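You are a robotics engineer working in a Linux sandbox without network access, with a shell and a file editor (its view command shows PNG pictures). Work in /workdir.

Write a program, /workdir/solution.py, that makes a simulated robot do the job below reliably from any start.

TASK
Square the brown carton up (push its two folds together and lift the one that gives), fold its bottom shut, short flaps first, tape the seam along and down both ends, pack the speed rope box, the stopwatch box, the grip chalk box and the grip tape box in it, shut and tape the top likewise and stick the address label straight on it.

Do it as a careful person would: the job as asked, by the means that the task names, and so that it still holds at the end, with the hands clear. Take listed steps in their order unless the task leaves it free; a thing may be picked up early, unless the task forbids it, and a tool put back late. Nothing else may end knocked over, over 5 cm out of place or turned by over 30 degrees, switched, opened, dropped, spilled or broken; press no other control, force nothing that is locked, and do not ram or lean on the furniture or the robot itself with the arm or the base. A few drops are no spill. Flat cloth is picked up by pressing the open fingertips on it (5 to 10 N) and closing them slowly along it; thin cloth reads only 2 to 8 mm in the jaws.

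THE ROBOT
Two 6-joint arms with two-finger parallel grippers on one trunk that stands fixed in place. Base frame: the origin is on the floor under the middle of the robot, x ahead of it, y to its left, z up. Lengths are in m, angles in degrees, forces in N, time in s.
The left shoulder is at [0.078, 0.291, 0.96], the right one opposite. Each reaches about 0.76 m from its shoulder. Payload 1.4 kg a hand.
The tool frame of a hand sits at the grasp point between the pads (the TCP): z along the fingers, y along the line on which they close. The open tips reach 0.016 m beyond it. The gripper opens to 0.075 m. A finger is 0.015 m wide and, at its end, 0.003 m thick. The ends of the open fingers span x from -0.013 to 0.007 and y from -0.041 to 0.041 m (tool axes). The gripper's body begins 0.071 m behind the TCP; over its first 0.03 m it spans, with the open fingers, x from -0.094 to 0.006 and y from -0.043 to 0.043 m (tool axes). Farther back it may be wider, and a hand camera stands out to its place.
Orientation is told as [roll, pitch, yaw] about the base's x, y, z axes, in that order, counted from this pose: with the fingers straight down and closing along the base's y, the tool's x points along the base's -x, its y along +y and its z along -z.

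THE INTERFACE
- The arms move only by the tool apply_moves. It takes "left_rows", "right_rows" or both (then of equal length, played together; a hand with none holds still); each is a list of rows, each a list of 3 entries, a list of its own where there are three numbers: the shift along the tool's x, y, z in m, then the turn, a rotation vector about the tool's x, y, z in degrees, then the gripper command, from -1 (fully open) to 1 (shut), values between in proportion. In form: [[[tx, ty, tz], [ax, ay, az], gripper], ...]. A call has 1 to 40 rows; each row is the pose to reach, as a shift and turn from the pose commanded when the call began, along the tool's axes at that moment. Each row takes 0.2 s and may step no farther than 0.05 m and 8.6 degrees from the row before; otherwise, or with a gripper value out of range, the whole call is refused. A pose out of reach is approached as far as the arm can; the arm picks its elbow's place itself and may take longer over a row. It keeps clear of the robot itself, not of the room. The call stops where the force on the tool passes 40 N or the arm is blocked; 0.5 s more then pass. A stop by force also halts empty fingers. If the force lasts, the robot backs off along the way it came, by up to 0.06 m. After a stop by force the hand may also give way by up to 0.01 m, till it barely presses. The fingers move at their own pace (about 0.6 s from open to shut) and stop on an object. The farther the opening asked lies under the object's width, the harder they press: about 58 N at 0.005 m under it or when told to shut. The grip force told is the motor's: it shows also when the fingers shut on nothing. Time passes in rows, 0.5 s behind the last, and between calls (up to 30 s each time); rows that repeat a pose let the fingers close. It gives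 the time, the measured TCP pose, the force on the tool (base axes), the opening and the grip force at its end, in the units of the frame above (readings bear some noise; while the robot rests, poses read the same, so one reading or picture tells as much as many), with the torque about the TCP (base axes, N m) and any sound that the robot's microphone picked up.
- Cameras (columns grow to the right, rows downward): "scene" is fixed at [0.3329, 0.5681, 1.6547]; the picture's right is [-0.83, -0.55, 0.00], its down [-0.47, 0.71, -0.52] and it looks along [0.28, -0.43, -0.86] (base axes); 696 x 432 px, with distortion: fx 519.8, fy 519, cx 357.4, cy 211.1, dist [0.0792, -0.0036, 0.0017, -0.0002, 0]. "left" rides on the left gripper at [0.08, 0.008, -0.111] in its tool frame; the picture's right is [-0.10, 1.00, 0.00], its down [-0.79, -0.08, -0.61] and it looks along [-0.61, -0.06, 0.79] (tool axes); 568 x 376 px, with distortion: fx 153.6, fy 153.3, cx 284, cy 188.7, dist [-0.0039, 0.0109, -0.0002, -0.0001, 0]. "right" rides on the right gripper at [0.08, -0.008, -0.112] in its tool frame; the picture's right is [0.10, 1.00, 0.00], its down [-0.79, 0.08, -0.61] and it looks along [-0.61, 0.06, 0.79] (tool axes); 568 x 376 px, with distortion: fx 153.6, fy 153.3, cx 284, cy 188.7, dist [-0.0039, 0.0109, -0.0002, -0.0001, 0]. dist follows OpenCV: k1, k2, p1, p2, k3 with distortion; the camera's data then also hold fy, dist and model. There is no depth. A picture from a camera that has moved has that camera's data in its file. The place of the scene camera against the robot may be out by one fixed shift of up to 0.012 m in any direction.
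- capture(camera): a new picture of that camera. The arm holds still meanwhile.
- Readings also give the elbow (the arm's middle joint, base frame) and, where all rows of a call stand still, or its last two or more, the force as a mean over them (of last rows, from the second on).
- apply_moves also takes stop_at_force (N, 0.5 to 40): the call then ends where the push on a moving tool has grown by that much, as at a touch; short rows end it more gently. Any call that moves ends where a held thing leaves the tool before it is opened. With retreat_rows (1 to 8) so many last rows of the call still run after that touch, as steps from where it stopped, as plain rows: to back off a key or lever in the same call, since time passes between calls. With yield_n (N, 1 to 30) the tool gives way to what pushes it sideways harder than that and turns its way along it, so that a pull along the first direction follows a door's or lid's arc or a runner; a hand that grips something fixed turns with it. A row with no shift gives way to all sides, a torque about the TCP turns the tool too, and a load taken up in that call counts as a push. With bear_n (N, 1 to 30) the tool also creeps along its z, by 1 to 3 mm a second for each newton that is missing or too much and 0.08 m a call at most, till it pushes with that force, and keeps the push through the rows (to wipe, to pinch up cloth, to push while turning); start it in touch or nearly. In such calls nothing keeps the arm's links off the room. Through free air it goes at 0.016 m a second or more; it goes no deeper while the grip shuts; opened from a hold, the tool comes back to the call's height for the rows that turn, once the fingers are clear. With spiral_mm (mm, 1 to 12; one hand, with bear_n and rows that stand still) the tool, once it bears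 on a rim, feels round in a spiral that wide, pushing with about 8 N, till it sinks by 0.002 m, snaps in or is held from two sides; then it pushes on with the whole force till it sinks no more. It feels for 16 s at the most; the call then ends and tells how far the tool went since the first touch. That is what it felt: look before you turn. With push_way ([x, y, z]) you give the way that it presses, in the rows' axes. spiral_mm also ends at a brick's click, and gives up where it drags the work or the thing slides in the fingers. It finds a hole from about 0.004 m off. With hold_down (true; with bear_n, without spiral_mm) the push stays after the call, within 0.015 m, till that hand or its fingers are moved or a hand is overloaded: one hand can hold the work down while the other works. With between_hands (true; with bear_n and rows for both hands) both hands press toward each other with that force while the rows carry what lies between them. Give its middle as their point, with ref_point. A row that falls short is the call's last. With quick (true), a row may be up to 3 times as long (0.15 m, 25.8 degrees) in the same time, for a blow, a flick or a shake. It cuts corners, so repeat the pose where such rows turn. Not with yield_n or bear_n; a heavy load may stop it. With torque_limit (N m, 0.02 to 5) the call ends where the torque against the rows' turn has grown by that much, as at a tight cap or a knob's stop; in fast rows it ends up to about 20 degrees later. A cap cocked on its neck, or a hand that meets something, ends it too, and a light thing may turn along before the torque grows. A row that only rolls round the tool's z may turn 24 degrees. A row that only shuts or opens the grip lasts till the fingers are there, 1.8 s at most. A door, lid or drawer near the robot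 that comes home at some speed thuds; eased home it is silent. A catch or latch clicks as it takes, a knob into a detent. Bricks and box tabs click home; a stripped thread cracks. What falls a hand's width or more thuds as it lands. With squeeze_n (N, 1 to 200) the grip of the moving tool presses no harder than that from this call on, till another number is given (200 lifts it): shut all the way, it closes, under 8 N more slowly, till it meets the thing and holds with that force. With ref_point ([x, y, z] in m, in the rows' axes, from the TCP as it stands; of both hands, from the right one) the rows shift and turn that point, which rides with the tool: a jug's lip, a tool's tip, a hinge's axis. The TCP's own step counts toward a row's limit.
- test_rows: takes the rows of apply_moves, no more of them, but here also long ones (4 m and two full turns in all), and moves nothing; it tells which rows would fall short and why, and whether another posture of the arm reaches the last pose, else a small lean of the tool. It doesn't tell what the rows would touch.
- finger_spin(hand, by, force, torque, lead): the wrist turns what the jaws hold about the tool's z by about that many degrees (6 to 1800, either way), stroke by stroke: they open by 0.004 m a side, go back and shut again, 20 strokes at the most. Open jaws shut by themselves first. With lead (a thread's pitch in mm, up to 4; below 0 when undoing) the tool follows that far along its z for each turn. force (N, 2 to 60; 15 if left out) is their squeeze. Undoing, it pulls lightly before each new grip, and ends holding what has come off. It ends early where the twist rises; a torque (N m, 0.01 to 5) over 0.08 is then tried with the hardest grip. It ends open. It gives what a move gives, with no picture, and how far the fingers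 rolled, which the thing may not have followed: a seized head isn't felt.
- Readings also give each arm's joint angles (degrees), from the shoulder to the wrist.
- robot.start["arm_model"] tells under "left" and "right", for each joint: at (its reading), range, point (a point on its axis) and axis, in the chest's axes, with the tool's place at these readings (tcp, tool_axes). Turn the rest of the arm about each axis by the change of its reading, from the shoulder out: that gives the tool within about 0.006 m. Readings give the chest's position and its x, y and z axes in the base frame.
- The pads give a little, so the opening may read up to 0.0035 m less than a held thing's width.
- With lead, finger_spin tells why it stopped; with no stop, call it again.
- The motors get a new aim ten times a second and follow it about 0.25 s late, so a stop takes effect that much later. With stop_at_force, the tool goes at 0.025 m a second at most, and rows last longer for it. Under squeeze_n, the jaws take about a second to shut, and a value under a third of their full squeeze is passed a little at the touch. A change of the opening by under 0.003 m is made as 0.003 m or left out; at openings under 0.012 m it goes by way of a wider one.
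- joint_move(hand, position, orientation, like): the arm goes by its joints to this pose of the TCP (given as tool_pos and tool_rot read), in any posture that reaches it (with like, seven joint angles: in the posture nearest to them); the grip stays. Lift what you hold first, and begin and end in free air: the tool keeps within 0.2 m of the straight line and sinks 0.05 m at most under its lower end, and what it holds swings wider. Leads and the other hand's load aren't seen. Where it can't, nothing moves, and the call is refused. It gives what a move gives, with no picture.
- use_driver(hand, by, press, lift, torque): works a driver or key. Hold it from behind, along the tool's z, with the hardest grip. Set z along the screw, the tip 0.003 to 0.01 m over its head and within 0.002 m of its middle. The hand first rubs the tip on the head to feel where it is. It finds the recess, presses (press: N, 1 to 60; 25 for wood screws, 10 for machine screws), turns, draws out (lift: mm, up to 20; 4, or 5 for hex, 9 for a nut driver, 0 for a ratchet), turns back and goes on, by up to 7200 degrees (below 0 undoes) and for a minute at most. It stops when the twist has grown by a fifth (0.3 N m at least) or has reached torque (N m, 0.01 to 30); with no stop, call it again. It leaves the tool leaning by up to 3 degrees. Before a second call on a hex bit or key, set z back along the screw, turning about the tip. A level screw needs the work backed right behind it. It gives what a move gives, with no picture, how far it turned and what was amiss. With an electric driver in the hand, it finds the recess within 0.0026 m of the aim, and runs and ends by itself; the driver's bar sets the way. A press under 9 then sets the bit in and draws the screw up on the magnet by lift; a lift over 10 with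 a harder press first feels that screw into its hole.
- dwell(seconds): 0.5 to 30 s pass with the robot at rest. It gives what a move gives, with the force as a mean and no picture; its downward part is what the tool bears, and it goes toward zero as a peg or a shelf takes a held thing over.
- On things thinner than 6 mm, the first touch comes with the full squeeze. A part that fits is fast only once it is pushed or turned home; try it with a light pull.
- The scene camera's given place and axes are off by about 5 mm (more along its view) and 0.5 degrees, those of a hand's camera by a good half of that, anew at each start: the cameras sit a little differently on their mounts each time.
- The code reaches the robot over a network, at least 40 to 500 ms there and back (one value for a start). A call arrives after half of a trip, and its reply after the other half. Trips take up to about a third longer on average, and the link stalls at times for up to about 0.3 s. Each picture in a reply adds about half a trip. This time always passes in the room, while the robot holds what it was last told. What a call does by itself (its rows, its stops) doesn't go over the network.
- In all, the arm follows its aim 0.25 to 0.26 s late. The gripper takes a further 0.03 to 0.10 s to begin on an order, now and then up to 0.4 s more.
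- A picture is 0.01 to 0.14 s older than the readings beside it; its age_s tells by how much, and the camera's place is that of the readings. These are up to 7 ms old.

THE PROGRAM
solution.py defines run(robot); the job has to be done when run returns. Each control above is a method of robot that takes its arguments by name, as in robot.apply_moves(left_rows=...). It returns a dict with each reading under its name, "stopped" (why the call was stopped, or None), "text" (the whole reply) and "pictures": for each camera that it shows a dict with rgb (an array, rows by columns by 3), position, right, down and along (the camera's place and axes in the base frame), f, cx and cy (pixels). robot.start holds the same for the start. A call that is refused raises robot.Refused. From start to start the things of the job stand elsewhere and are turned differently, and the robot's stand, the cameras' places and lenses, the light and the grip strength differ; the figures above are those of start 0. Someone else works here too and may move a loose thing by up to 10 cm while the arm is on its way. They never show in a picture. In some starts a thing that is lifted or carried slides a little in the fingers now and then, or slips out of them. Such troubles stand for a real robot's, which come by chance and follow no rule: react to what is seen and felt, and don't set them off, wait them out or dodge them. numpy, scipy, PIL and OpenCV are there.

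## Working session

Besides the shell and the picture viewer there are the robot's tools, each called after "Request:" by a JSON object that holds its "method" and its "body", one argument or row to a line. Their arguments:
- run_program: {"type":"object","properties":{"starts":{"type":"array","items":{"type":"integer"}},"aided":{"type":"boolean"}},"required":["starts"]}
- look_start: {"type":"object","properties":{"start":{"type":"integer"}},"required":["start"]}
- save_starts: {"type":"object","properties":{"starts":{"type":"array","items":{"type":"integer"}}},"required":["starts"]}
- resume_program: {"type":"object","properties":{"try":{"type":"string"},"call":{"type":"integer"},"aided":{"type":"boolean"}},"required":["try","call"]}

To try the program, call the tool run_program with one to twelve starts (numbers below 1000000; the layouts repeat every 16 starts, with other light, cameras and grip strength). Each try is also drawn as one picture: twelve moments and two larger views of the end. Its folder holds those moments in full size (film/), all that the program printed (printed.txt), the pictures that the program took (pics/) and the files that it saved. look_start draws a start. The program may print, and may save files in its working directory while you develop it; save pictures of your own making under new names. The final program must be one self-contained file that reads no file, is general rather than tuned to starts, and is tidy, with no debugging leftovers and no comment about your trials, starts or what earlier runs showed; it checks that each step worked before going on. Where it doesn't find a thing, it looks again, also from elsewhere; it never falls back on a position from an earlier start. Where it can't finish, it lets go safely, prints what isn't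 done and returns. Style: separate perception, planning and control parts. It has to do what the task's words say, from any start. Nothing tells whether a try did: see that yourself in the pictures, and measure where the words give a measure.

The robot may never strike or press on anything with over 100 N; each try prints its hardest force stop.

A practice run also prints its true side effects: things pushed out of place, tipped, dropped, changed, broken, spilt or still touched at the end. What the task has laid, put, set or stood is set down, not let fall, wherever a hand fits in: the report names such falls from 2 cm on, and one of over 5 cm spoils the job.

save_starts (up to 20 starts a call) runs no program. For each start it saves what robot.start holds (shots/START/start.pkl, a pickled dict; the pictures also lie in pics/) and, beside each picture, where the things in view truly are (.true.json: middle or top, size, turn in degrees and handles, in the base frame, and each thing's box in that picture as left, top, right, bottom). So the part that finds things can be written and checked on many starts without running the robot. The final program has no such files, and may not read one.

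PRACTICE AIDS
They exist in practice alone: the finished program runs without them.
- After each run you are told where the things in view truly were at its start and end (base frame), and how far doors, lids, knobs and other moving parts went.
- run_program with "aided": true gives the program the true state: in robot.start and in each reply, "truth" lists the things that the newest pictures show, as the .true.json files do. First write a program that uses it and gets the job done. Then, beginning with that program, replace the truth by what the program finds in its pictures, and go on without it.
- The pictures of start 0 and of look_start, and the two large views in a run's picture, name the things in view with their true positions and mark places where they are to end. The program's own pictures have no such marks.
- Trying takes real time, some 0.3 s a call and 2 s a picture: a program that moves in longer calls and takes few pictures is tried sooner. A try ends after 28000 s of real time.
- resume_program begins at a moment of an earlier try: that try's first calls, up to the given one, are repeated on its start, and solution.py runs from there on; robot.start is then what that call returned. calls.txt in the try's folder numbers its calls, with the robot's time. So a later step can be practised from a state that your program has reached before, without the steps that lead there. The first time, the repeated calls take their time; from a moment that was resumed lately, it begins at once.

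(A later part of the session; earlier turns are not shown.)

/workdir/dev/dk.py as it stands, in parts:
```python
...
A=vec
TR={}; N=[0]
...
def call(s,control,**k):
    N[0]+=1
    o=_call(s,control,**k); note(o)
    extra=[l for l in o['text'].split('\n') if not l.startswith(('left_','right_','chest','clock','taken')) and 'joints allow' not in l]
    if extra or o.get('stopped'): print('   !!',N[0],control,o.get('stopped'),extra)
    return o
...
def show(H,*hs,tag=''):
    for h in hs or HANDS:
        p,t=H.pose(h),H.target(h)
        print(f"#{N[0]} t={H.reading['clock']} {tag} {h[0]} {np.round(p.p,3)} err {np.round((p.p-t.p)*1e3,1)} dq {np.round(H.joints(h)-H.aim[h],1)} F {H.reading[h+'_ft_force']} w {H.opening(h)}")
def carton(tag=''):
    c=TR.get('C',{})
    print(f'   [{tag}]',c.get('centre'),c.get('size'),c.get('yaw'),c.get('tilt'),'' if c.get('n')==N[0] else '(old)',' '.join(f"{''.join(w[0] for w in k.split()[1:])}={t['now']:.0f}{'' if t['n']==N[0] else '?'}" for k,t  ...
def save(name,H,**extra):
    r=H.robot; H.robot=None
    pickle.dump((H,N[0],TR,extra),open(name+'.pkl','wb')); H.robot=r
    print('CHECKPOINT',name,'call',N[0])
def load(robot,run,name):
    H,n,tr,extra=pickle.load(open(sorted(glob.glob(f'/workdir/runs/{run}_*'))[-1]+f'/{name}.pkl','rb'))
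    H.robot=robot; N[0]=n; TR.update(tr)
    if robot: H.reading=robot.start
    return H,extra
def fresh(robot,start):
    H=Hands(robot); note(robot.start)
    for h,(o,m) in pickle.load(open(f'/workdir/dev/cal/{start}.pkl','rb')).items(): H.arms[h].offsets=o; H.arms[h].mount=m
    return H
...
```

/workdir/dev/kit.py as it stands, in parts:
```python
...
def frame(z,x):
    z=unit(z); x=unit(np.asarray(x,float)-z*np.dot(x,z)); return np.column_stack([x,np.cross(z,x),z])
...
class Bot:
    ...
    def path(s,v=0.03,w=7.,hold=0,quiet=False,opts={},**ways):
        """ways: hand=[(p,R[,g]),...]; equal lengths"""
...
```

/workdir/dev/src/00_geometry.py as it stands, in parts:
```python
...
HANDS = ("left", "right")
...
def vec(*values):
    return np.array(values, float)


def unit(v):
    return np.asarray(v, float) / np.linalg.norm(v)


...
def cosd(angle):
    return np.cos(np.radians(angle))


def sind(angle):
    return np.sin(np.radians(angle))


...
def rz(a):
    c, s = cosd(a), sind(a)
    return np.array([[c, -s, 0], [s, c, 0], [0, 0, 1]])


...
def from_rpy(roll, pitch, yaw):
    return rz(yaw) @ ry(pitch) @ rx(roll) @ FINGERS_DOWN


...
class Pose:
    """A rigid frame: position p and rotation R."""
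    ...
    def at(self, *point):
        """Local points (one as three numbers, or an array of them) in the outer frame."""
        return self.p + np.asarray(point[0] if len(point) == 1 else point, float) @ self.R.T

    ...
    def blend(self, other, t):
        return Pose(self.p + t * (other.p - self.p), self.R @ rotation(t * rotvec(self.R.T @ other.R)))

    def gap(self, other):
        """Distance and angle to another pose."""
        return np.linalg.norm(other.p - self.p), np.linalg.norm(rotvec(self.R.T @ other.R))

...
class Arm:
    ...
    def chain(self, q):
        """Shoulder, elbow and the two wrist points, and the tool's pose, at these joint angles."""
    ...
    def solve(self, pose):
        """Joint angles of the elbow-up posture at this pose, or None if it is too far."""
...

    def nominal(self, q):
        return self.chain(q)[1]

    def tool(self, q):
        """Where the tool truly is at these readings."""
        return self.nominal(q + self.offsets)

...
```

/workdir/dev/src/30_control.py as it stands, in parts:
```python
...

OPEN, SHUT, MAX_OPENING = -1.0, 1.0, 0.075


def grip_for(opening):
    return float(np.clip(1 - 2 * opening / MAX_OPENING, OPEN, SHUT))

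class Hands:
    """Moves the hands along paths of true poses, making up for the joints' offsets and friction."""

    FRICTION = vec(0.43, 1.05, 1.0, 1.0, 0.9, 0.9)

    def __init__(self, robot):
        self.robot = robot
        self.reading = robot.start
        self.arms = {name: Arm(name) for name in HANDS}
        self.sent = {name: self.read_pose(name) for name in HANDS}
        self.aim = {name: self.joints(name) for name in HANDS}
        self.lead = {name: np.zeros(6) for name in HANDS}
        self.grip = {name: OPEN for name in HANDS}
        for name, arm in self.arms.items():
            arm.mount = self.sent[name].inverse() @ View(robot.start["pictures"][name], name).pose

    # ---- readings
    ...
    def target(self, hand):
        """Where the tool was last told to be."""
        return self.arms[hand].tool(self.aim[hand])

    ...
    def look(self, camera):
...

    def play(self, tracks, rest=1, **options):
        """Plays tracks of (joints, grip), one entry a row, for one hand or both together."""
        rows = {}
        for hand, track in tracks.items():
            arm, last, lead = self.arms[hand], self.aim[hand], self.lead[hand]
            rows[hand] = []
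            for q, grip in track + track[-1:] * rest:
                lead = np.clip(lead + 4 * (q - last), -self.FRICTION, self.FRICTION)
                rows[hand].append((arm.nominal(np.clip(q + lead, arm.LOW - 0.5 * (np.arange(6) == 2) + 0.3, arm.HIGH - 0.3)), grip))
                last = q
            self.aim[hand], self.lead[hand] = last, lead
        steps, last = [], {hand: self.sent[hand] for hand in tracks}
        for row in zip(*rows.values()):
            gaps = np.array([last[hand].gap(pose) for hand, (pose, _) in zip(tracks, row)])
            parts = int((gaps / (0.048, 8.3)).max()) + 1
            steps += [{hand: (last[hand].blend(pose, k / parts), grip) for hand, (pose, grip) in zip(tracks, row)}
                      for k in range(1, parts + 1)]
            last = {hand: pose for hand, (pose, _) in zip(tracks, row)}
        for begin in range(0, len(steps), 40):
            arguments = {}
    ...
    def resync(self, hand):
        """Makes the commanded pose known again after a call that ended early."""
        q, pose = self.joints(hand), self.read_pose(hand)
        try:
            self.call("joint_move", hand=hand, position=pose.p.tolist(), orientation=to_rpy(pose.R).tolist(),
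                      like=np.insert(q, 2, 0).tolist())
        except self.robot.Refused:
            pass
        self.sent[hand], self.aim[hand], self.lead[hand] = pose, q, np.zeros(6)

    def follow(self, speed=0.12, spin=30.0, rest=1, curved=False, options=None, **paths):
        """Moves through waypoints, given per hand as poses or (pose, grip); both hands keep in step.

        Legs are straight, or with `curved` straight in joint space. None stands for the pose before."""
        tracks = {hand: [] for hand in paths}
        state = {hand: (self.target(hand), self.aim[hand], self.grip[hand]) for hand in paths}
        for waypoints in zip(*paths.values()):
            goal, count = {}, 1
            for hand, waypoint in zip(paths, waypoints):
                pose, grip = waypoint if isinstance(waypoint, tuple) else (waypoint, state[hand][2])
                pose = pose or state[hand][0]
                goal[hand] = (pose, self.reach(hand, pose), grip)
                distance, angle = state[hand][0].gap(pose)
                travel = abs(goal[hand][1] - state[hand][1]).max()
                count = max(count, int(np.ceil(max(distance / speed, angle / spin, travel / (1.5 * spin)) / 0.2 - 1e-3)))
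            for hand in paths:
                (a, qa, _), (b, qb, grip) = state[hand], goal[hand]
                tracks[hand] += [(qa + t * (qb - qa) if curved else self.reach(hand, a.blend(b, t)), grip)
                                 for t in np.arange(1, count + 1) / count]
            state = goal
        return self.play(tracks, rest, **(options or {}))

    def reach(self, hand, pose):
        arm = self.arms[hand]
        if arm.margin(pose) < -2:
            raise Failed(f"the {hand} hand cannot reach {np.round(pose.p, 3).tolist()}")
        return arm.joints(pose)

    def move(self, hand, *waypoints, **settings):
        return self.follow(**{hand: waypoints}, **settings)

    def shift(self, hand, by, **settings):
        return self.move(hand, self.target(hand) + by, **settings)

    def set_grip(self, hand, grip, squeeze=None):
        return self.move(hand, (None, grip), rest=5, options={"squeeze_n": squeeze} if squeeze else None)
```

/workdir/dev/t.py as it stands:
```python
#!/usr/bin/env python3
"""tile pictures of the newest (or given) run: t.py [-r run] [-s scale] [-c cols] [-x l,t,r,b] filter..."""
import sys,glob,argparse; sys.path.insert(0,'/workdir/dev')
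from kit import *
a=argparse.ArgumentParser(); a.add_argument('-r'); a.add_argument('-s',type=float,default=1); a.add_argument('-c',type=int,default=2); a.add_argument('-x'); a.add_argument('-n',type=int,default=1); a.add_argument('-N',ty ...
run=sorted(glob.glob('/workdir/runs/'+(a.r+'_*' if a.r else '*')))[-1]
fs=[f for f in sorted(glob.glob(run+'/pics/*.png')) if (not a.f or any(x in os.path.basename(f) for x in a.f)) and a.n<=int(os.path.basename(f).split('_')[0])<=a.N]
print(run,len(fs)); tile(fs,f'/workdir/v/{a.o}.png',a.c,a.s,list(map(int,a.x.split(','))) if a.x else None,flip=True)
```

Request:
{"method": "run_program", "body": {
  "starts": [9],
  "aided": true
}}

```text
start 9: the program ran to its end; ended at 34 s after 23 calls; force stops 0; side effects: pp carton is still touched; picture: runs/007_start9/film.png
truly, at the start (base frame, m): brown carton middle [0.385, 0.005, 0.724], turned -90.0 degrees; speed rope box middle [0.447, 0.346, 0.738], turned 101.0 degrees; brown carton inside top [0.343, 0.005, 0.8], turned -90.0 degrees; stopwatch box middle [0.315, 0.2, 0.734], turned 3.0 degrees; grip chalk box middle [0.476, 0.181, 0.738], turned 15.0 degrees; grip tape box middle [0.598, 0.126, 0.737], turned -85.0 degrees; address label middle [0.586, -0.26, 0.795], turned -90.0 degrees; red tape gun middle [0.414, -0.426, 0.749], turned 10.0 degrees; brown carton left bottom flap middle [0.303, 0.03, 0.73], turned to 0.0 degrees (shut 90.0, open 0.0); brown carton left wall middle [0.385, 0.03, 0.73], turned to 2.0 degrees (shut 90.0, open 0.0); brown carton front bottom flap middle [0.299, 0.005, 0.724], turned to 0.0 degrees (shut 90.0, open 0.0); brown carton left top flap middle [0.467, 0.03, 0.73], turned to 0.0 degrees (shut 90.0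, open 0.0); brown carton front top flap middle [0.471, 0.005, 0.724], turned to 0.0 degrees (shut 90.0, open 0.0); brown carton right bottom flap middle [0.303, -0.17, 0.726], turned to -0.0 degrees (shut 90.0, open 0.0); game ball middle [0.305, -0.715, 0.733], turned 90.0 degrees; brown carton right wall middle [0.385, -0.17, 0.726], turned to 2.0 degrees (shut 90.0, open 0.0)
truly, at the end (base frame, m): brown carton middle [0.392, 0.014, 0.724], turned -86.0 degrees; speed rope box middle [0.447, 0.346, 0.738], turned 101.0 degrees; brown carton inside top [0.35, 0.011, 0.8], turned -86.0 degrees; stopwatch box middle [0.315, 0.2, 0.734], turned 3.0 degrees; grip chalk box middle [0.476, 0.181, 0.738], turned 15.0 degrees; grip tape box middle [0.598, 0.126, 0.737], turned -85.0 degrees; address label middle [0.586, -0.26, 0.795], turned -90.0 degrees; brown carton left wall middle [0.39, 0.039, 0.73], turned to 2.0 degrees (shut 90.0, open 0.0); brown carton left top flap middle [0.473, 0.044, 0.73], turned to 0.2 degrees (shut 90.0, open 0.0); brown carton left bottom flap middle [0.308, 0.034, 0.73], turned to 0.2 degrees (shut 90.0, open 0.0); brown carton front bottom flap middle [0.306, 0.008, 0.724], turned to 0.0 degrees (shut 90.0, open 0.0); brown carton right wall middle [0.403, -0.161, 0.726], turned to 2.0 degrees (shut 90.0, open 0.0); brown carton right bottom flap middle [0.321, -0.166, 0.726], turned to 0.1 degrees (shut 90.0, open 0.0); brown carton back wall middle [0.401, -0.136, 0.733], turned to 178.0 degrees (shut 90.0, open 0.0); brown carton back bottom flap middle [0.315, -0.141, 0.733], turned to 0.3 degrees (shut 90.0, open 0.0); brown carton right top flap middle [0.485, -0.156, 0.726], turned to 0.0 degrees (shut 90.0, open 0.0)
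truly, parts that move: brown carton left bottom flap turns from 90 (shut) to 0 (open) degrees: 0 at the start, 0 to 0.2 on the way, 0.2 at the end; brown carton left wall turns from 90 (shut) to 0 (open) degrees: 2 at the start, 2 to 3.7 on the way, 2 at the end; brown carton front bottom flap turns from 90 (shut) to 0 (open) degrees: 0 at the start, 0 to 0 on the way, 0 at the end; brown carton left top flap turns from 90 (shut) to 0 (open) degrees: 0 at the start, 0 to 0.2 on the way, 0.2 at the end; brown carton front top flap turns from 90 (shut) to 0 (open) degrees: 0 at the start, 0 to 0 on the way, 0 at the end; brown carton right bottom flap turns from 90 (shut) to 0 (open) degrees: -0 at the start, -0 to 0.1 on the way, 0.1 at the end; brown carton right wall turns from 90 (shut) to 0 (open) degrees: 2 at the start, 2 to 3.7 on the way, 2 at the end; brown carton back wall turns from 90 (shut) to 0 (open) degrees: 178 at the start, 176.3 to 178 on the way, 178 at the end
-1.0, 4.6] w 0.0
   [] [0.385, 0.005, 0.724] [0.2, 0.096, 0.004] -90.0 0  bbf=0 bw=178 fbf=0 ftf=0? lbf=0 ltf=0 lw=2 rbf=-0 rw=2
#7 t=10.6  l [0.383 0.12  0.735] err [0.1 6.2 3.1] dq [-1.  -0.6 -0.1  1.6 -0.1  0. ] F [-5.0, 6.8, 5.7] w 0.0
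#7 t=10.6  r [ 0.381 -0.255  0.732] err [-2.1 -1.  -1.9] dq [-0.2  0.2  0.3 -0.3  0.   0.3] F [5.7, -2.9, -3.6] w 0.0
   [] [0.385, 0.005, 0.724] [0.2, 0.096, 0.004] -90.0 0  bbf=0 btf=0 bw=178 fbf=0 ftf=0? lbf=0 ltf=0 lw=2 rbf=-0 rw=2
#9 t=12.9  l [0.384 0.119 0.735] err [1.  4.9 2.8] dq [-0.8 -0.5 -0.2  1.3  0.   0.1] F [-4.4, 5.0, 5.9] w 0.0
#9 t=12.9  r [ 0.381 -0.241  0.732] err [-2.1 -1.5 -2.8] dq [-0.2  0.2  0.6 -0.7  0.3  0.3] F [4.8, -2.2, -2.6] w 0.0
   [] [0.385, 0.015, 0.724] [0.2, 0.096, 0.004] -90.0 0  bbf=0 btf=0 bw=178 fbf=0 ftf=0? lbf=0 ltf=0 lw=2 rbf=-0 rw=2
#12 t=15.8  l [0.383 0.119 0.734] err [0.7 5.2 2.6] dq [-0.8 -0.5 -0.2  1.4  0.1  0.1] F [-5.1, 7.0, 8.0] w 0.0
#12 t=15.8  r [ 0.383 -0.238  0.76 ] err [  0.6 -11.4  -7.1] dq [-0.7  0.3  0.  -0.3  3.  -0.8] F [-0.3, -1.0, -3.9] w 0.0
   [] [0.385, 0.015, 0.732] [0.2, 0.096, 0.004] -90.0 5  bbf=0 btf=0 bw=178 fbf=-0 ftf=0? lbf=0 ltf=0 lw=2 rbf=-0 rw=2
#14 t=18.5  l [0.384 0.119 0.735] err [1.5 5.  2.9] dq [-0.8 -0.5 -0.3  1.4  0.1  0.1] F [-5.0, 7.4, 7.4] w 0.0
#14 t=18.5  r [ 0.387 -0.234  0.786] err [  3.9 -17.5 -10. ] dq [-1.   0.1 -0.1 -0.6  4.9 -1. ] F [-1.1, -6.0, -3.4] w 0.0
   [] [0.386, 0.016, 0.739] [0.2, 0.096, 0.004] -89.0 9  bbf=0 btf=0 bw=178 fbf=-0 ftf=0? lbf=0 ltf=0 lw=2 rbf=-0 rw=2
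#16 t=21.7  l [0.384 0.119 0.735] err [1.3 5.2 2.7] dq [-0.8 -0.5 -0.3  1.5  0.3  0.6] F [-5.0, 7.6, 8.7] w 0.0
#16 t=21.7  r [ 0.412 -0.221  0.826] err [ 28.6 -46.4 -14.8] dq [-3.9 -0.8 -0.8 -3.2 10.4 -1.8] F [3.7, -15.9, 0.0] w 0.0
   [] [0.394, 0.018, 0.751] [0.2, 0.096, 0.004] -85.0 16  bbf=0 btf=0 bw=178 fbf=-0 ftf=0? lbf=0 ltf=0 lw=2 rbf=-0 rw=2
#18 t=25.0  l [0.384 0.12  0.735] err [1.5 6.1 2.7] dq [-0.9 -0.5 -0.4  1.8  0.6  1.3] F [-4.7, 6.8, 7.3] w 0.0
#18 t=25.0  r [ 0.388 -0.122  0.872] err [ 4.4 -8.  16.9] dq [-2.4 -1.2 -0.2  0.6 -4.   0.4] F [-1.0, -11.0, 9.1] w 0.0
   [] [0.393, 0.033, 0.782] [0.2, 0.096, 0.004] -85.0 36  bbf=0 btf=0 bw=176 fbf=-0 ftf=0? lbf=0 ltf=-0 lw=4 rbf=-0 rw=4
CHECKPOINT sq call 19
   [rel] [0.392, 0.014, 0.724] [0.2, 0.096, 0.004] -86.0 0  bbf=0 btf=0 bw=178 fbf=0 ftf=0? lbf=0 ltf=0 lw=2 rbf=0 rw=2
   [rel] [0.392, 0.014, 0.724] [0.2, 0.096, 0.004] -86.0 0  bbf=0 btf=0 bw=178 fbf=0 ftf=0? lbf=0 ltf=0 lw=2 rbf=0 rw=2
```

```bash
cd /workdir; dev/t.py -s 0.7 -c 3
```

```text
/workdir/runs/007_start9 12
```

View /workdir/v/a.png

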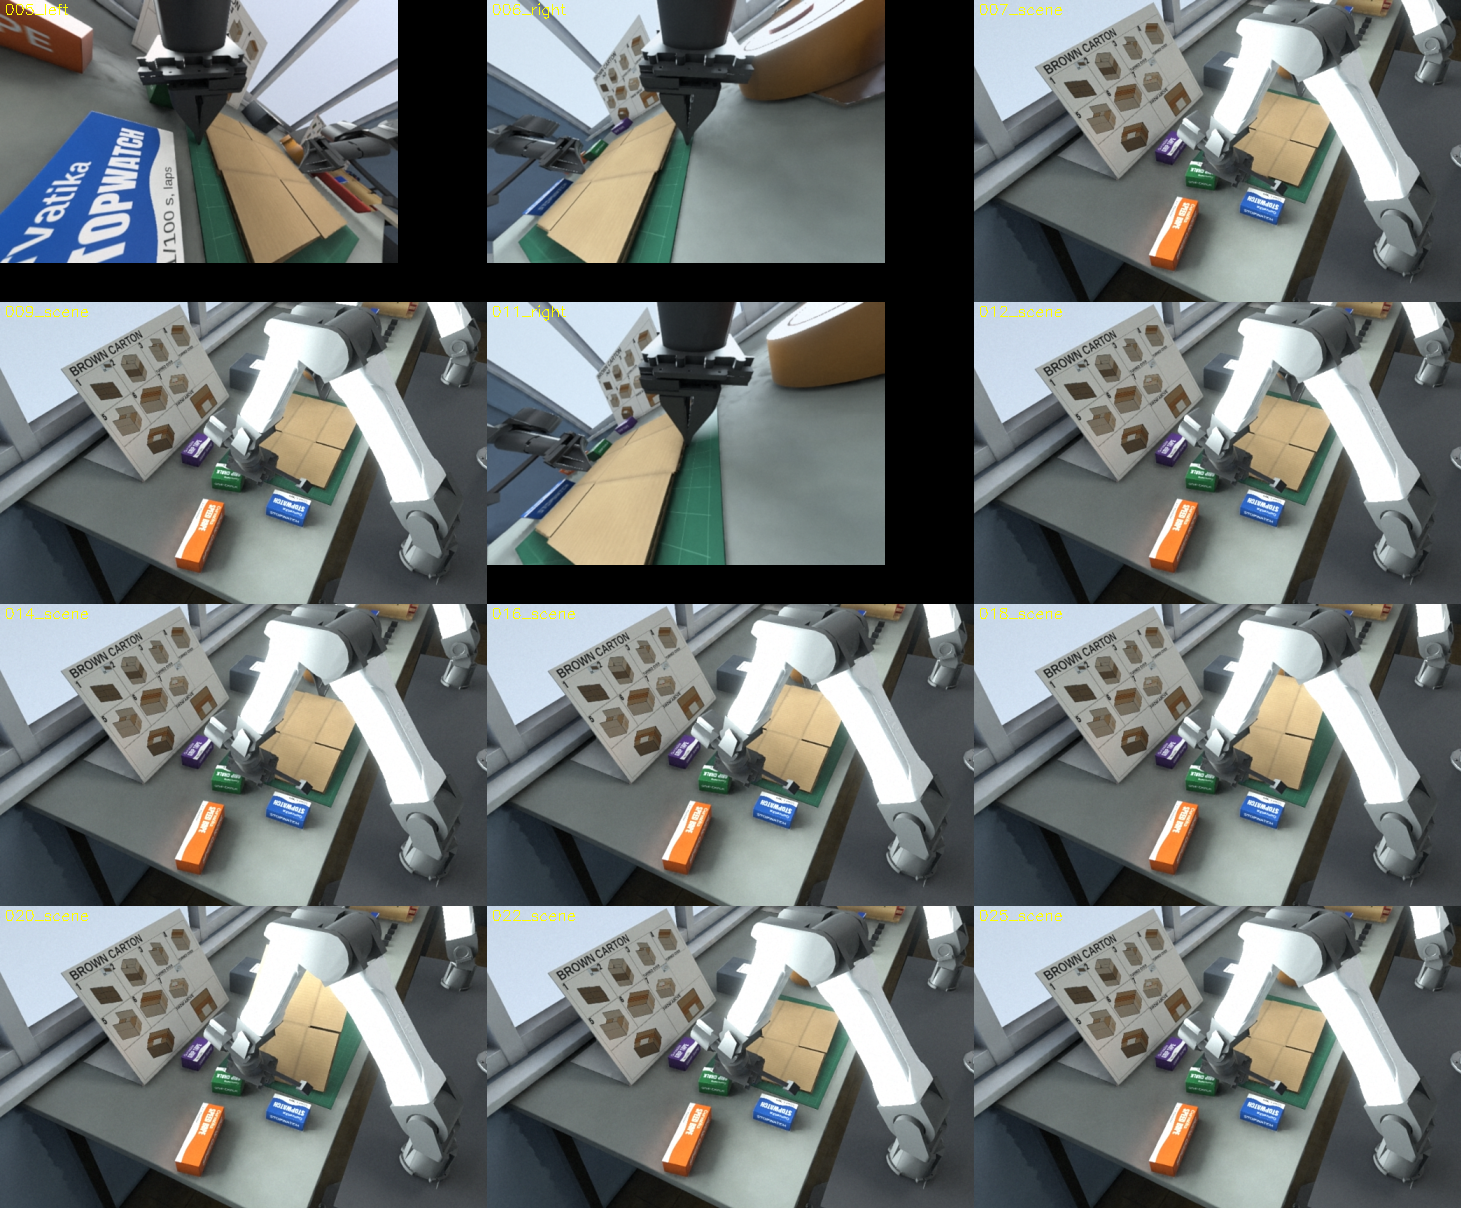

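```bash
cd /workdir; python3 - <<'E'
s=open('dev/src/00_geometry.py').read()
s=s.replace('''    def nominal(self, q):''','''    def jacobian(self, q):
        """Motion of the tool (linear, angular) for a radian of each joint."""
        (shoulder, elbow, wrist, cuff), tool = self.chain(q + self.offsets)
        pitch = rz(self.side * (q[0] + self.offsets[0]))[:, 1]
        swing = np.cross(pitch, unit(cuff - wrist))
        joints = [(self.base, self.side * Z), (shoulder, pitch), (elbow, pitch), (wrist, pitch),
                  (cuff, self.side * swing), (cuff, self.side * tool.R[:, 2])]
        return np.array([np.r_[np.cross(axis, tool.p - point), axis] for point, axis in joints]).T

    def nominal(self, q):''')
open('dev/src/00_geometry.py','w').write(s)
s=open('dev/src/30_control.py').read()
s=s.replace('''class Hands:''','''class Way:
    """A waypoint: the tool's pose, the grip, and the force it is to exert at a point given in its own frame.

    What is left out stays as it was."""

    def __init__(self, pose=None, grip=None, push=None, at=TIP):
        self.pose, self.grip, self.push, self.at = pose, grip, push, at


class Hands:''')
s=s.replace('''OPEN, SHUT, MAX_OPENING = -1.0, 1.0, 0.075
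''','''OPEN, SHUT, MAX_OPENING = -1.0, 1.0, 0.075
TIP = vec(0, 0, 0.016)
FREE = np.zeros(3)
''')
s=s.replace('''    FRICTION = vec(0.43, 1.05, 1.0, 1.0, 0.9, 0.9)
''','''    FRICTION = vec(0.43, 1.05, 1.0, 1.0, 0.9, 0.9)
    STIFFNESS = np.radians(vec(80, 80, 80, 10, 10, 10))
''')
s=s.replace('''        self.grip = {name: OPEN for name in HANDS}
''','''        self.grip = {name: OPEN for name in HANDS}
        self.push = {name: np.zeros(6) for name in HANDS}
        self.load = {name: None for name in HANDS}
''')
a=s.index('    def play('); b=s.index('        steps, last = []')
s=s[:a]+'''    def strain(self, hand, q, wrench):
        """How far the joints must be told beyond q to exert this wrench and to bear what the hand carries."""
        arm = self.arms[hand]
        if self.load[hand]:
            weight, centre = self.load[hand]
            wrench = wrench + weight * np.r_[Z, np.cross(arm.tool(q).R @ centre, Z)]
        return arm.jacobian(q).T @ wrench / self.STIFFNESS

    def play(self, tracks, rest=1, **options):
        """Plays tracks of (joints, grip, wrench), one entry a row, for one hand or both together."""
        rows = {}
        for hand, track in tracks.items():
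            arm, last, lead = self.arms[hand], self.aim[hand], self.lead[hand]
            rows[hand] = []
            for q, grip, wrench in track + track[-1:] * rest:
                lead = np.clip(lead + 4 * (q - last), -self.FRICTION, self.FRICTION)
                told = np.clip(q + lead + self.strain(hand, q, wrench), arm.LOW + 0.3, arm.HIGH - 0.3)
                rows[hand].append((arm.nominal(told), grip))
                last = q
            self.aim[hand], self.lead[hand], self.push[hand] = last, lead, wrench
'''+s[b:]
s=s.replace("self.sent[hand], self.aim[hand], self.lead[hand] = pose, q, np.zeros(6)","self.sent[hand], self.aim[hand], self.lead[hand], self.push[hand] = pose, q, np.zeros(6), np.zeros(6)")
a=s.index('    def follow('); b=s.index('    def reach(')
s=s[:a]+'''    def follow(self, speed=0.12, spin=30.0, rest=1, curved=False, options=None, **paths):
        """Moves through waypoints (poses or Ways), given per hand; both hands keep in step.

        Legs are straight, or with `curved` straight in joint space."""
        tracks = {hand: [] for hand in paths}
        state = {hand: (self.target(hand), self.aim[hand], self.grip[hand], self.push[hand]) for hand in paths}
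        for ways in zip(*paths.values()):
            goal, count = {}, 1
            for hand, way in zip(paths, ways):
                way = way if isinstance(way, Way) else Way(way)
                before, q_before, grip, wrench_before = state[hand]
                pose = way.pose or before
                q = self.reach(hand, pose) if way.pose else q_before
                wrench = wrench_before if way.push is None else np.r_[way.push, np.cross(pose.R @ way.at, way.push)]
                goal[hand] = (pose, q, grip if way.grip is None else way.grip, wrench)
                distance, angle = before.gap(pose)
                seconds = max(distance / speed, angle / spin, abs(q - q_before).max() / (1.5 * spin),
                              np.linalg.norm((wrench - wrench_before)[:3]) / 12)
                count = max(count, int(np.ceil(seconds / 0.2 - 1e-3)))
            for hand in paths:
                (a, qa, _, wa), (b, qb, grip, wb) = state[hand], goal[hand]
                tracks[hand] += [(qa + t * (qb - qa) if curved or a is b else self.reach(hand, a.blend(b, t)),
                                  grip, wa + t * (wb - wa)) for t in np.arange(1, count + 1) / count]
            state = goal
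        return self.play(tracks, rest, **(options or {}))

'''+s[b:]
s=s.replace("self.move(hand, (None, grip), rest=5","self.move(hand, Way(grip=grip), rest=5")
s+='''
    def exerted(self, hand):
        """The force that the tool exerts, from how far the joints are held back."""
        arm, q = self.arms[hand], self.joints(hand)
        torque = self.STIFFNESS * (arm.solve(self.sent[hand]) - q - self.lead[hand] - self.strain(hand, q, np.zeros(6)))
        J = arm.jacobian(q)
        at_tip = J[:3] + np.cross(J[3:].T, arm.tool(q).R @ TIP).T
        weight = 1 / (self.STIFFNESS * self.FRICTION)
        return np.linalg.lstsq(at_tip.T * weight[:, None], torque * weight, rcond=None)[0]
'''
open('dev/src/30_control.py','w').write(s)
s=open('dev/dk.py').read()
s=s.replace("F {H.reading[h+'_ft_force']} w","F {np.round(H.exerted(h),1)} ft {np.round(H.reading[h+'_ft_force'])} w")
s+='''
def tip(p,R): return Pose(np.asarray(p)-0.016*R[:,2],R)
'''
open('dev/dk.py','w').write(s)
E
cat > solution.py <<'E'
import sys; sys.path.insert(0,'/workdir/dev')
from dk import *
def run(robot):
    H=fresh(robot,9); C=Pose(TR['C']['centre'],rz(TR['C']['yaw'])); C.p[2]=0.722
    RL=from_rpy(-30,-10,0); RR=from_rpy(30,-10,0); u=C.R[:,0]
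    H.follow(curved=True,left=[Way(tip(C.at(-0.115,0,0.12),RL),SHUT)],right=[Way(tip(C.at(0.275,0,0.12),RR),SHUT)])
    H.follow(left=[tip(C.at(-0.115,0,0.02),RL)],right=[tip(C.at(0.275,0,0.02),RR)],rest=3)
    H.follow(left=[Way(tip(C.at(-0.115,0,0.0),RL),push=-1.5*Z)],right=[Way(tip(C.at(0.275,0,0.0),RR),push=-1.5*Z)],speed=0.03,rest=3); show(H)
    H.follow(left=[tip(C.at(-0.10,0,0),RL)],right=[Way(tip(C.at(0.262,0,0.008),RR),push=FREE),][:1],speed=0.03,rest=3); show(H)
    H.follow(right=[tip(C.at(0.25,0,0.008),RR)],speed=0.03,rest=3); show(H,'right')
    for F in (5,10,15,20,24,28):
        H.follow(left=[Way(push=F*u-1.5*Z)],right=[Way(push=-F*u)],rest=3); show(H)
        H.look('right'); carton(F)
        if TR['C left wall']['now']>15 or TR['C back wall']['now']<165: break
    H.look('scene'); H.look('left'); carton()
    save('sq',H,C=C)
E
```

```text
(no output)
```

Request:
{"method": "run_program", "body": {
  "starts": [9],
  "aided": true
}}

```text
start 9: the program ran to its end; ended at 25 s after 19 calls; force stops 0; side effects: pp carton is still touched; pp carton right is still touched; pp carton back is still touched; picture: runs/008_start9/film.png
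truly, at the start (base frame, m): brown carton middle [0.385, 0.005, 0.724], turned -90.0 degrees; speed rope box middle [0.447, 0.346, 0.738], turned 101.0 degrees; brown carton inside top [0.343, 0.005, 0.8], turned -90.0 degrees; stopwatch box middle [0.315, 0.2, 0.734], turned 3.0 degrees; grip chalk box middle [0.476, 0.181, 0.738], turned 15.0 degrees; grip tape box middle [0.598, 0.126, 0.737], turned -85.0 degrees; address label middle [0.586, -0.26, 0.795], turned -90.0 degrees; red tape gun middle [0.414, -0.426, 0.749], turned 10.0 degrees; brown carton left bottom flap middle [0.303, 0.03, 0.73], turned to 0.0 degrees (shut 90.0, open 0.0); brown carton left wall middle [0.385, 0.03, 0.73], turned to 2.0 degrees (shut 90.0, open 0.0); brown carton front bottom flap middle [0.299, 0.005, 0.724], turned to 0.0 degrees (shut 90.0, open 0.0); brown carton left top flap middle [0.467, 0.03, 0.73], turned to 0.0 degrees (shut 90.0, open 0.0); brown carton front top flap middle [0.471, 0.005, 0.724], turned to 0.0 degrees (shut 90.0, open 0.0); brown carton right bottom flap middle [0.303, -0.17, 0.726], turned to -0.0 degrees (shut 90.0, open 0.0); game ball middle [0.305, -0.715, 0.733], turned 90.0 degrees; brown carton right wall middle [0.385, -0.17, 0.726], turned to 2.0 degrees (shut 90.0, open 0.0)
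truly, at the end (base frame, m): brown carton middle [0.385, 0.006, 0.724], turned -91.0 degrees; speed rope box middle [0.447, 0.346, 0.738], turned 101.0 degrees; brown carton inside top [0.343, 0.007, 0.8], turned -91.0 degrees; stopwatch box middle [0.315, 0.2, 0.734], turned 3.0 degrees; grip chalk box middle [0.476, 0.181, 0.738], turned 15.0 degrees; grip tape box middle [0.598, 0.126, 0.737], turned -85.0 degrees; address label middle [0.586, -0.26, 0.795], turned -90.0 degrees; brown carton left wall middle [0.386, 0.032, 0.731], turned to 2.9 degrees (shut 90.0, open 0.0); brown carton right wall middle [0.382, -0.169, 0.728], turned to 2.9 degrees (shut 90.0, open 0.0); brown carton back wall middle [0.382, -0.143, 0.735], turned to 177.1 degrees (shut 90.0, open 0.0); brown carton left top flap middle [0.468, 0.03, 0.731], turned to 0.0 degrees (shut 90.0, open 0.0); brown carton right bottom flap middle [0.299, -0.167, 0.728], turned to -0.0 degrees (shut 90.0, open 0.0); brown carton left bottom flap middle [0.304, 0.033, 0.731], turned to 0.0 degrees (shut 90.0, open 0.0); brown carton back bottom flap middle [0.296, -0.141, 0.735], turned to 0.0 degrees (shut 90.0, open 0.0); brown carton back top flap middle [0.469, -0.145, 0.735], turned to 0.0 degrees (shut 90.0, open 0.0); brown carton front bottom flap middle [0.299, 0.008, 0.724], turned to 0.0 degrees (shut 90.0, open 0.0)
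truly, parts that move: brown carton left bottom flap turns from 90 (shut) to 0 (open) degrees: 0 at the start, 0 to 0 on the way, 0 at the end; brown carton left wall turns from 90 (shut) to 0 (open) degrees: 2 at the start, 2 to 2.9 on the way, 2.9 at the end; brown carton front bottom flap turns from 90 (shut) to 0 (open) degrees: 0 at the start, 0 to 0 on the way, 0 at the end; brown carton left top flap turns from 90 (shut) to 0 (open) degrees: 0 at the start, 0 to 0 on the way, 0 at the end; brown carton front top flap turns from 90 (shut) to 0 (open) degrees: 0 at the start, 0 to 0 on the way, 0 at the end; brown carton right bottom flap turns from 90 (shut) to 0 (open) degrees: -0 at the start, -0 to -0 on the way, -0 at the end; brown carton right wall turns from 90 (shut) to 0 (open) degrees: 2 at the start, 2 to 2.9 on the way, 2.9 at the end; brown carton back wall turns from 90 (shut) to 0 (open) degrees: 178 at the start, 177.1 to 178 on the way, 177.1 at the end
 -2. -4.] w 0.0
#6 t=12.9  l [0.385 0.11  0.736] err [ 2.2 -3.3  0.3] dq [ 0.5  0.  -0.3 -0.5  0.5  0.6] F [-0.5 -3.1  1.5] ft [-4.  6.  4.] w 0.0
#6 t=12.9  r [ 0.378 -0.247  0.741] err [-4.9  6.3 -2.2] dq [ 0.7  0.4  0.5 -0.2 -0.6  0.9] F [-0.2  2.3  3.2] ft [ 4. -4. -4.] w 0.0
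   [5] [0.385, 0.007, 0.724] [0.2, 0.096, 0.004] -90.0 0  bbf=0 btf=0? bw=178 fbf=0 ftf=0 lbf=0 ltf=0 lw=2 rbf=-0 rw=2
#8 t=15.1  l [0.386 0.108 0.737] err [ 3.4 -5.   1.1] dq [ 0.6  0.  -0.4 -0.8  0.3  0.7] F [-0.7 -7.6  1.9] ft [-4. 10.  4.] w 0.0
#8 t=15.1  r [ 0.378 -0.246  0.742] err [-4.9  7.4 -1.6] dq [ 0.8  0.3  0.6 -0.3 -0.8  1. ] F [-0.3  7.   3.3] ft [  5. -10.  -3.] w 0.0
   [10] [0.385, 0.007, 0.724] [0.2, 0.096, 0.004] -91.0 0  bbf=0 btf=0? bw=178 fbf=0 ftf=0 lbf=0 ltf=0 lw=2 rbf=-0 rw=2
#10 t=17.4  l [0.386 0.107 0.737] err [ 3.6 -6.1  1.4] dq [ 0.7  0.  -0.4 -1.   0.2  0.8] F [ -0.8 -12.    2.4] ft [-5. 16.  5.] w 0.0
#10 t=17.4  r [ 0.376 -0.244  0.742] err [-6.5  8.7 -1.7] dq [ 0.9  0.3  0.8 -0.3 -1.   1.1] F [-0.4 11.7  3.6] ft [  4. -14.  -4.] w 0.0
   [15] [0.385, 0.007, 0.724] [0.2, 0.096, 0.004] -91.0 0  bbf=0 btf=0 bw=178 fbf=0? ftf=0 lbf=0 ltf=0 lw=2 rbf=-0 rw=2
#12 t=19.6  l [0.387 0.105 0.738] err [ 4.5 -7.6  2.2] dq [ 0.8  0.  -0.5 -1.2  0.   0.9] F [ -1.  -16.5   2.9] ft [-3. 19.  4.] w 0.0
#12 t=19.6  r [ 0.375 -0.243  0.743] err [-7.3  9.9 -1. ] dq [ 1.   0.2  0.9 -0.2 -1.2  1.3] F [-0.4 16.5  3.7] ft [  5. -18.  -0.] w 0.0
   [20] [0.385, 0.007, 0.724] [0.2, 0.096, 0.004] -91.0 0  bbf=0 btf=0 bw=177 fbf=0? ftf=0 lbf=0 ltf=0 lw=3 rbf=-0 rw=3
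#14 t=21.6  l [0.387 0.104 0.738] err [ 4.7 -8.7  2.5] dq [ 0.9  0.  -0.5 -1.4 -0.1  1. ] F [ -1.2 -20.    3.4] ft [-3. 22.  3.] w 0.0
#14 t=21.6  r [ 0.375 -0.242  0.743] err [-7.4 11.1 -0.7] dq [ 1.1  0.2  0.9 -0.2 -1.4  1.4] F [-0.6 20.2  3.9] ft [  4. -22.   0.] w 0.0
   [24] [0.385, 0.006, 0.724] [0.2, 0.096, 0.004] -91.0 0  bbf=0 btf=0 bw=177 fbf=0? ftf=0 lbf=0 ltf=0 lw=3 rbf=-0 rw=3
#16 t=23.7  l [0.387 0.103 0.738] err [ 4.6 -9.6  2.7] dq [ 1.   0.  -0.5 -1.5 -0.2  1. ] F [ -1.4 -23.5   4. ] ft [-4. 26.  3.] w 0.0
#16 t=23.7  r [ 0.375 -0.241  0.744] err [-7.5 12.2 -0. ] dq [ 1.2  0.1  1.  -0.3 -1.6  1.6] F [-0.8 23.9  4.1] ft [  5. -26.  -0.] w 0.0
   [28] [0.385, 0.006, 0.724] [0.2, 0.096, 0.004] -91.0 0  bbf=0 btf=0 bw=177 fbf=0? ftf=0 lbf=0 ltf=0 lw=3 rbf=-0 rw=3
   [] [0.385, 0.006, 0.724] [0.2, 0.096, 0.004] -91.0 0  bbf=0 btf=0 bw=177 fbf=0 ftf=0? lbf=0 ltf=0 lw=3 rbf=-0 rw=3
CHECKPOINT sq call 19
```

```bash
cd /workdir; sed -i "s/={t\['now'\]:.0f}/={t['now']:.{1 if k.endswith('wall') else 0}f}/" dev/dk.py
cat > solution.py <<'E'
import sys; sys.path.insert(0,'/workdir/dev')
from dk import *
def run(robot):
    H,e=load(robot,'008','sq'); C=e['C']
    RL=from_rpy(-30,-10,0); RR=from_rpy(30,-10,0); u=C.R[:,0]
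    H.call('dwell',seconds=5); H.look('scene'); carton('dwell')
    for z in (0.012,0.016,0.022,0.03,0.045,0.06):
        d=unit(C.R@A(0.35,0,z-0.003))
        H.follow(left=[Way(push=26*d-1.5*Z)],right=[Way(tip(C.at(-0.1+np.sqrt(0.35**2-z*z),0,z),RR),push=-26*d)],speed=0.02,rest=3); show(H,'right')
        H.look('scene'); carton(z)
        if TR['C left wall']['now']>15 or TR['C back wall']['now']<165: break
    H.look('right'); H.look('left'); carton()
E
```

```text
(no output)
```

Request:
{"method": "resume_program", "body": {
  "try": "008_start9",
  "call": 19,
  "aided": true
}}

```text
start 9: the program ran to its end; ended at 42 s after 14 calls; force stops 0; side effects: pp carton is still touched; pp carton back is still touched; picture: runs/009_start9/film.png
truly, at the start (base frame, m): brown carton middle [0.385, 0.005, 0.724], turned -90.0 degrees; speed rope box middle [0.447, 0.346, 0.738], turned 101.0 degrees; brown carton inside top [0.343, 0.005, 0.8], turned -90.0 degrees; stopwatch box middle [0.315, 0.2, 0.734], turned 3.0 degrees; grip chalk box middle [0.476, 0.181, 0.738], turned 15.0 degrees; grip tape box middle [0.598, 0.126, 0.737], turned -85.0 degrees; address label middle [0.586, -0.26, 0.795], turned -90.0 degrees; red tape gun middle [0.414, -0.426, 0.749], turned 10.0 degrees; brown carton left bottom flap middle [0.303, 0.03, 0.73], turned to 0.0 degrees (shut 90.0, open 0.0); brown carton left wall middle [0.385, 0.03, 0.73], turned to 2.0 degrees (shut 90.0, open 0.0); brown carton front bottom flap middle [0.299, 0.005, 0.724], turned to 0.0 degrees (shut 90.0, open 0.0); brown carton left top flap middle [0.467, 0.03, 0.73], turned to 0.0 degrees (shut 90.0, open 0.0); brown carton front top flap middle [0.471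, 0.005, 0.724], turned to 0.0 degrees (shut 90.0, open 0.0); brown carton right bottom flap middle [0.303, -0.17, 0.726], turned to -0.0 degrees (shut 90.0, open 0.0); game ball middle [0.305, -0.715, 0.733], turned 90.0 degrees; brown carton right wall middle [0.385, -0.17, 0.726], turned to 2.0 degrees (shut 90.0, open 0.0)
truly, at the end (base frame, m): brown carton middle [0.389, 0.004, 0.725], turned -96.0 degrees; speed rope box middle [0.447, 0.346, 0.738], turned 101.0 degrees; brown carton inside top [0.347, 0.008, 0.802], turned -96.0 degrees; stopwatch box middle [0.315, 0.2, 0.734], turned 3.0 degrees; grip chalk box middle [0.476, 0.181, 0.738], turned 15.0 degrees; grip tape box middle [0.598, 0.126, 0.737], turned -85.0 degrees; address label middle [0.586, -0.26, 0.795], turned -90.0 degrees; brown carton left wall middle [0.392, 0.034, 0.754], turned to 19.5 degrees (shut 90.0, open 0.0); brown carton right wall middle [0.371, -0.167, 0.748], turned to 19.5 degrees (shut 90.0, open 0.0); brown carton back wall middle [0.374, -0.137, 0.777], turned to 160.5 degrees (shut 90.0, open 0.0); brown carton left top flap middle [0.474, 0.025, 0.754], turned to 0.0 degrees (shut 90.0, open 0.0); brown carton left bottom flap middle [0.31, 0.042, 0.754], turned to 0.0 degrees (shut 90.0, open 0.0); brown carton right bottom flap middle [0.289, -0.158, 0.748], turned to -0.0 degrees (shut 90.0, open 0.0); brown carton back bottom flap middle [0.288, -0.128, 0.777], turned to 0.0 degrees (shut 90.0, open 0.0); brown carton back top flap middle [0.46, -0.146, 0.777], turned to 0.0 degrees (shut 90.0, open 0.0); brown carton front bottom flap middle [0.303, 0.013, 0.725], turned to 0.0 degrees (shut 90.0, open 0.0)
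truly, parts that move: brown carton left bottom flap turns from 90 (shut) to 0 (open) degrees: 0 at the start, 0 to 0 on the way, 0 at the end; brown carton left wall turns from 90 (shut) to 0 (open) degrees: 2 at the start, 2 to 19.5 on the way, 19.5 at the end; brown carton front bottom flap turns from 90 (shut) to 0 (open) degrees: 0 at the start, 0 to 0 on the way, 0 at the end; brown carton left top flap turns from 90 (shut) to 0 (open) degrees: 0 at the start, 0 to 0 on the way, 0 at the end; brown carton front top flap turns from 90 (shut) to 0 (open) degrees: 0 at the start, 0 to 0 on the way, 0 at the end; brown carton right bottom flap turns from 90 (shut) to 0 (open) degrees: -0 at the start, -0 to -0 on the way, -0 at the end; brown carton right wall turns from 90 (shut) to 0 (open) degrees: 2 at the start, 2 to 19.5 on the way, 19.5 at the end; brown carton back wall turns from 90 (shut) to 0 (open) degrees: 178 at the start, 160.5 to 178 on the way, 160.5 at the end
   [dwell] [0.386, 0.006, 0.724] [0.2, 0.096, 0.004] -91.0 0  bbf=0 btf=0 bw=177.0 fbf=0 ftf=0? lbf=0 ltf=0 lw=3.0 rbf=-0 rw=3.0
#22 t=32.4  r [ 0.369 -0.241  0.747] err [-13.2  11.7  -0.6] dq [ 1.   0.2  1.1  0.9 -1.5  1.4] F [ 0.2 22.8  2.2] ft [  2. -24.  -3.] w 0.0
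   [0.012] [0.384, 0.007, 0.724] [0.2, 0.096, 0.004] -92.0 0  bbf=0 btf=0 bw=175.9 fbf=0 ftf=0? lbf=0 ltf=0 lw=4.1 rbf=-0 rw=4.1
#24 t=34.2  r [ 0.366 -0.241  0.75 ] err [-16.3  11.8  -2. ] dq [ 1.   0.6  1.1  1.3 -1.5  1.5] F [ 0.6 22.9  1.8] ft [  2. -24.  -3.] w 0.0
   [0.016] [0.384, 0.007, 0.724] [0.2, 0.096, 0.004] -93.0 0  bbf=0 btf=0 bw=174.9 fbf=0 ftf=0? lbf=0 ltf=0 lw=5.1 rbf=-0 rw=5.1
#26 t=36.3  r [ 0.365 -0.241  0.757] err [-18.1  11.7  -0.9] dq [ 1.   0.4  1.1  2.  -1.5  1.5] F [ 1.1 23.4  0.4] ft [ -0. -24.  -2.] w 0.0
   [0.022] [0.384, 0.006, 0.724] [0.2, 0.096, 0.004] -94.0 0  bbf=0 btf=0 bw=172.2 fbf=0 ftf=0? lbf=0 ltf=0 lw=7.8 rbf=-0 rw=7.8
#28 t=38.6  r [ 0.362 -0.239  0.766] err [-20.3  12.2   0.6] dq [ 1.   0.2  1.1  2.8 -1.5  2. ] F [ 1.5 23.8 -1. ] ft [ -1. -23.  -1.] w 0.0
   [0.03] [0.386, 0.005, 0.724] [0.2, 0.096, 0.004] -95.0 0  bbf=0 btf=0 bw=168.4 fbf=0 ftf=0? lbf=0 ltf=0 lw=11.6 rbf=-0 rw=11.6
#30 t=41.1  r [ 0.362 -0.237  0.783] err [-20.4  13.5   2.8] dq [ 1.1  0.2  0.5  3.9 -1.8  2.2] F [ 2.  23.7 -2.8] ft [ -2. -22.   2.] w 0.0
   [0.045] [0.389, 0.004, 0.725] [0.2, 0.096, 0.004] -96.0 1  bbf=0 btf=0 bw=160.7 fbf=0 ftf=0? lbf=0 ltf=0 lw=19.3 rbf=-0 rw=19.3
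   [] [0.389, 0.004, 0.725] [0.2, 0.096, 0.004] -96.0 1  bbf=0 btf=0 bw=160.6 fbf=0 ftf=0? lbf=0 ltf=0 lw=19.4 rbf=-0 rw=19.4
```

```bash
cd /workdir; cat > solution.py <<'E'
import sys; sys.path.insert(0,'/workdir/dev')
from dk import *
def run(robot):
    H=fresh(robot,9); C=Pose(TR['C']['centre'],rz(TR['C']['yaw'])); C.p[2]=0.722
    RL=from_rpy(-42,-10,0); u=C.R[:,0]
    def RR(a): return from_rpy(18-0.3*a,-10,0)
    H.follow(curved=True,left=[Way(tip(C.at(-0.115,0,0.12),RL),SHUT)],right=[Way(tip(C.at(0.275,0,0.12),RR(0)),SHUT)])
    H.follow(left=[tip(C.at(-0.115,0,0.02),RL)],right=[tip(C.at(0.275,0,0.02),RR(0))],rest=3)
    H.follow(left=[Way(tip(C.at(-0.115,0,0.0),RL),push=-2*Z)],right=[tip(C.at(0.275,0,0.003),RR(0))],speed=0.03,rest=3); show(H)
    H.follow(left=[tip(C.at(-0.104,0,0),RL)],right=[tip(C.at(0.253,0,0.003),RR(0))],speed=0.03,rest=3); show(H)
    def ways(a):
        d=C.R@A(0.2+0.15*cosd(a),0,0.15*sind(a)); L=np.linalg.norm(d); d/=L
        F=min(22,0.7*L/(0.03*sind(max(a,1)))+1)
        c=C.at(0.1+0.15*cosd(a),0,0.004+0.15*sind(a)); R=RR(a); at=A(0,0.005,0.010)
        return Way(push=F*(d@u)*u-2*Z),Way(Pose(c-R@at,R),push=-F*d,at=at)
    last=2
    for a in (2,10,20,30,45,60,75,90):
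        w=[ways(x) for x in np.linspace(last,a,4)[1:]]; last=a
        H.follow(left=[x[0] for x in w],right=[x[1] for x in w],speed=0.04,rest=2); show(H)
        H.look('right'); carton(a)
    H.look('scene'); H.look('left')
    save('sq',H,C=C)
    for a in (75,60,45):
        w=[ways(x) for x in np.linspace(last,a,4)[1:]]; last=a
        for x in w: x[0].push=-2*Z; x[1].push=FREE
        H.follow(left=[x[0] for x in w],right=[x[1] for x in w],speed=0.04,rest=2); show(H,'right')
        H.look('right'); carton(a)
    H.shift('right',A(0,-0.05,0.03)); H.look('right'); carton(); H.call('dwell',seconds=10); H.look('scene'); carton()
E
cat > dev/p.sh <<'E'
#!/bin/bash
cat $(ls -d /workdir/runs/* | tail -1)/printed.txt
E
chmod +x dev/p.sh
```

```text
(no output)
```

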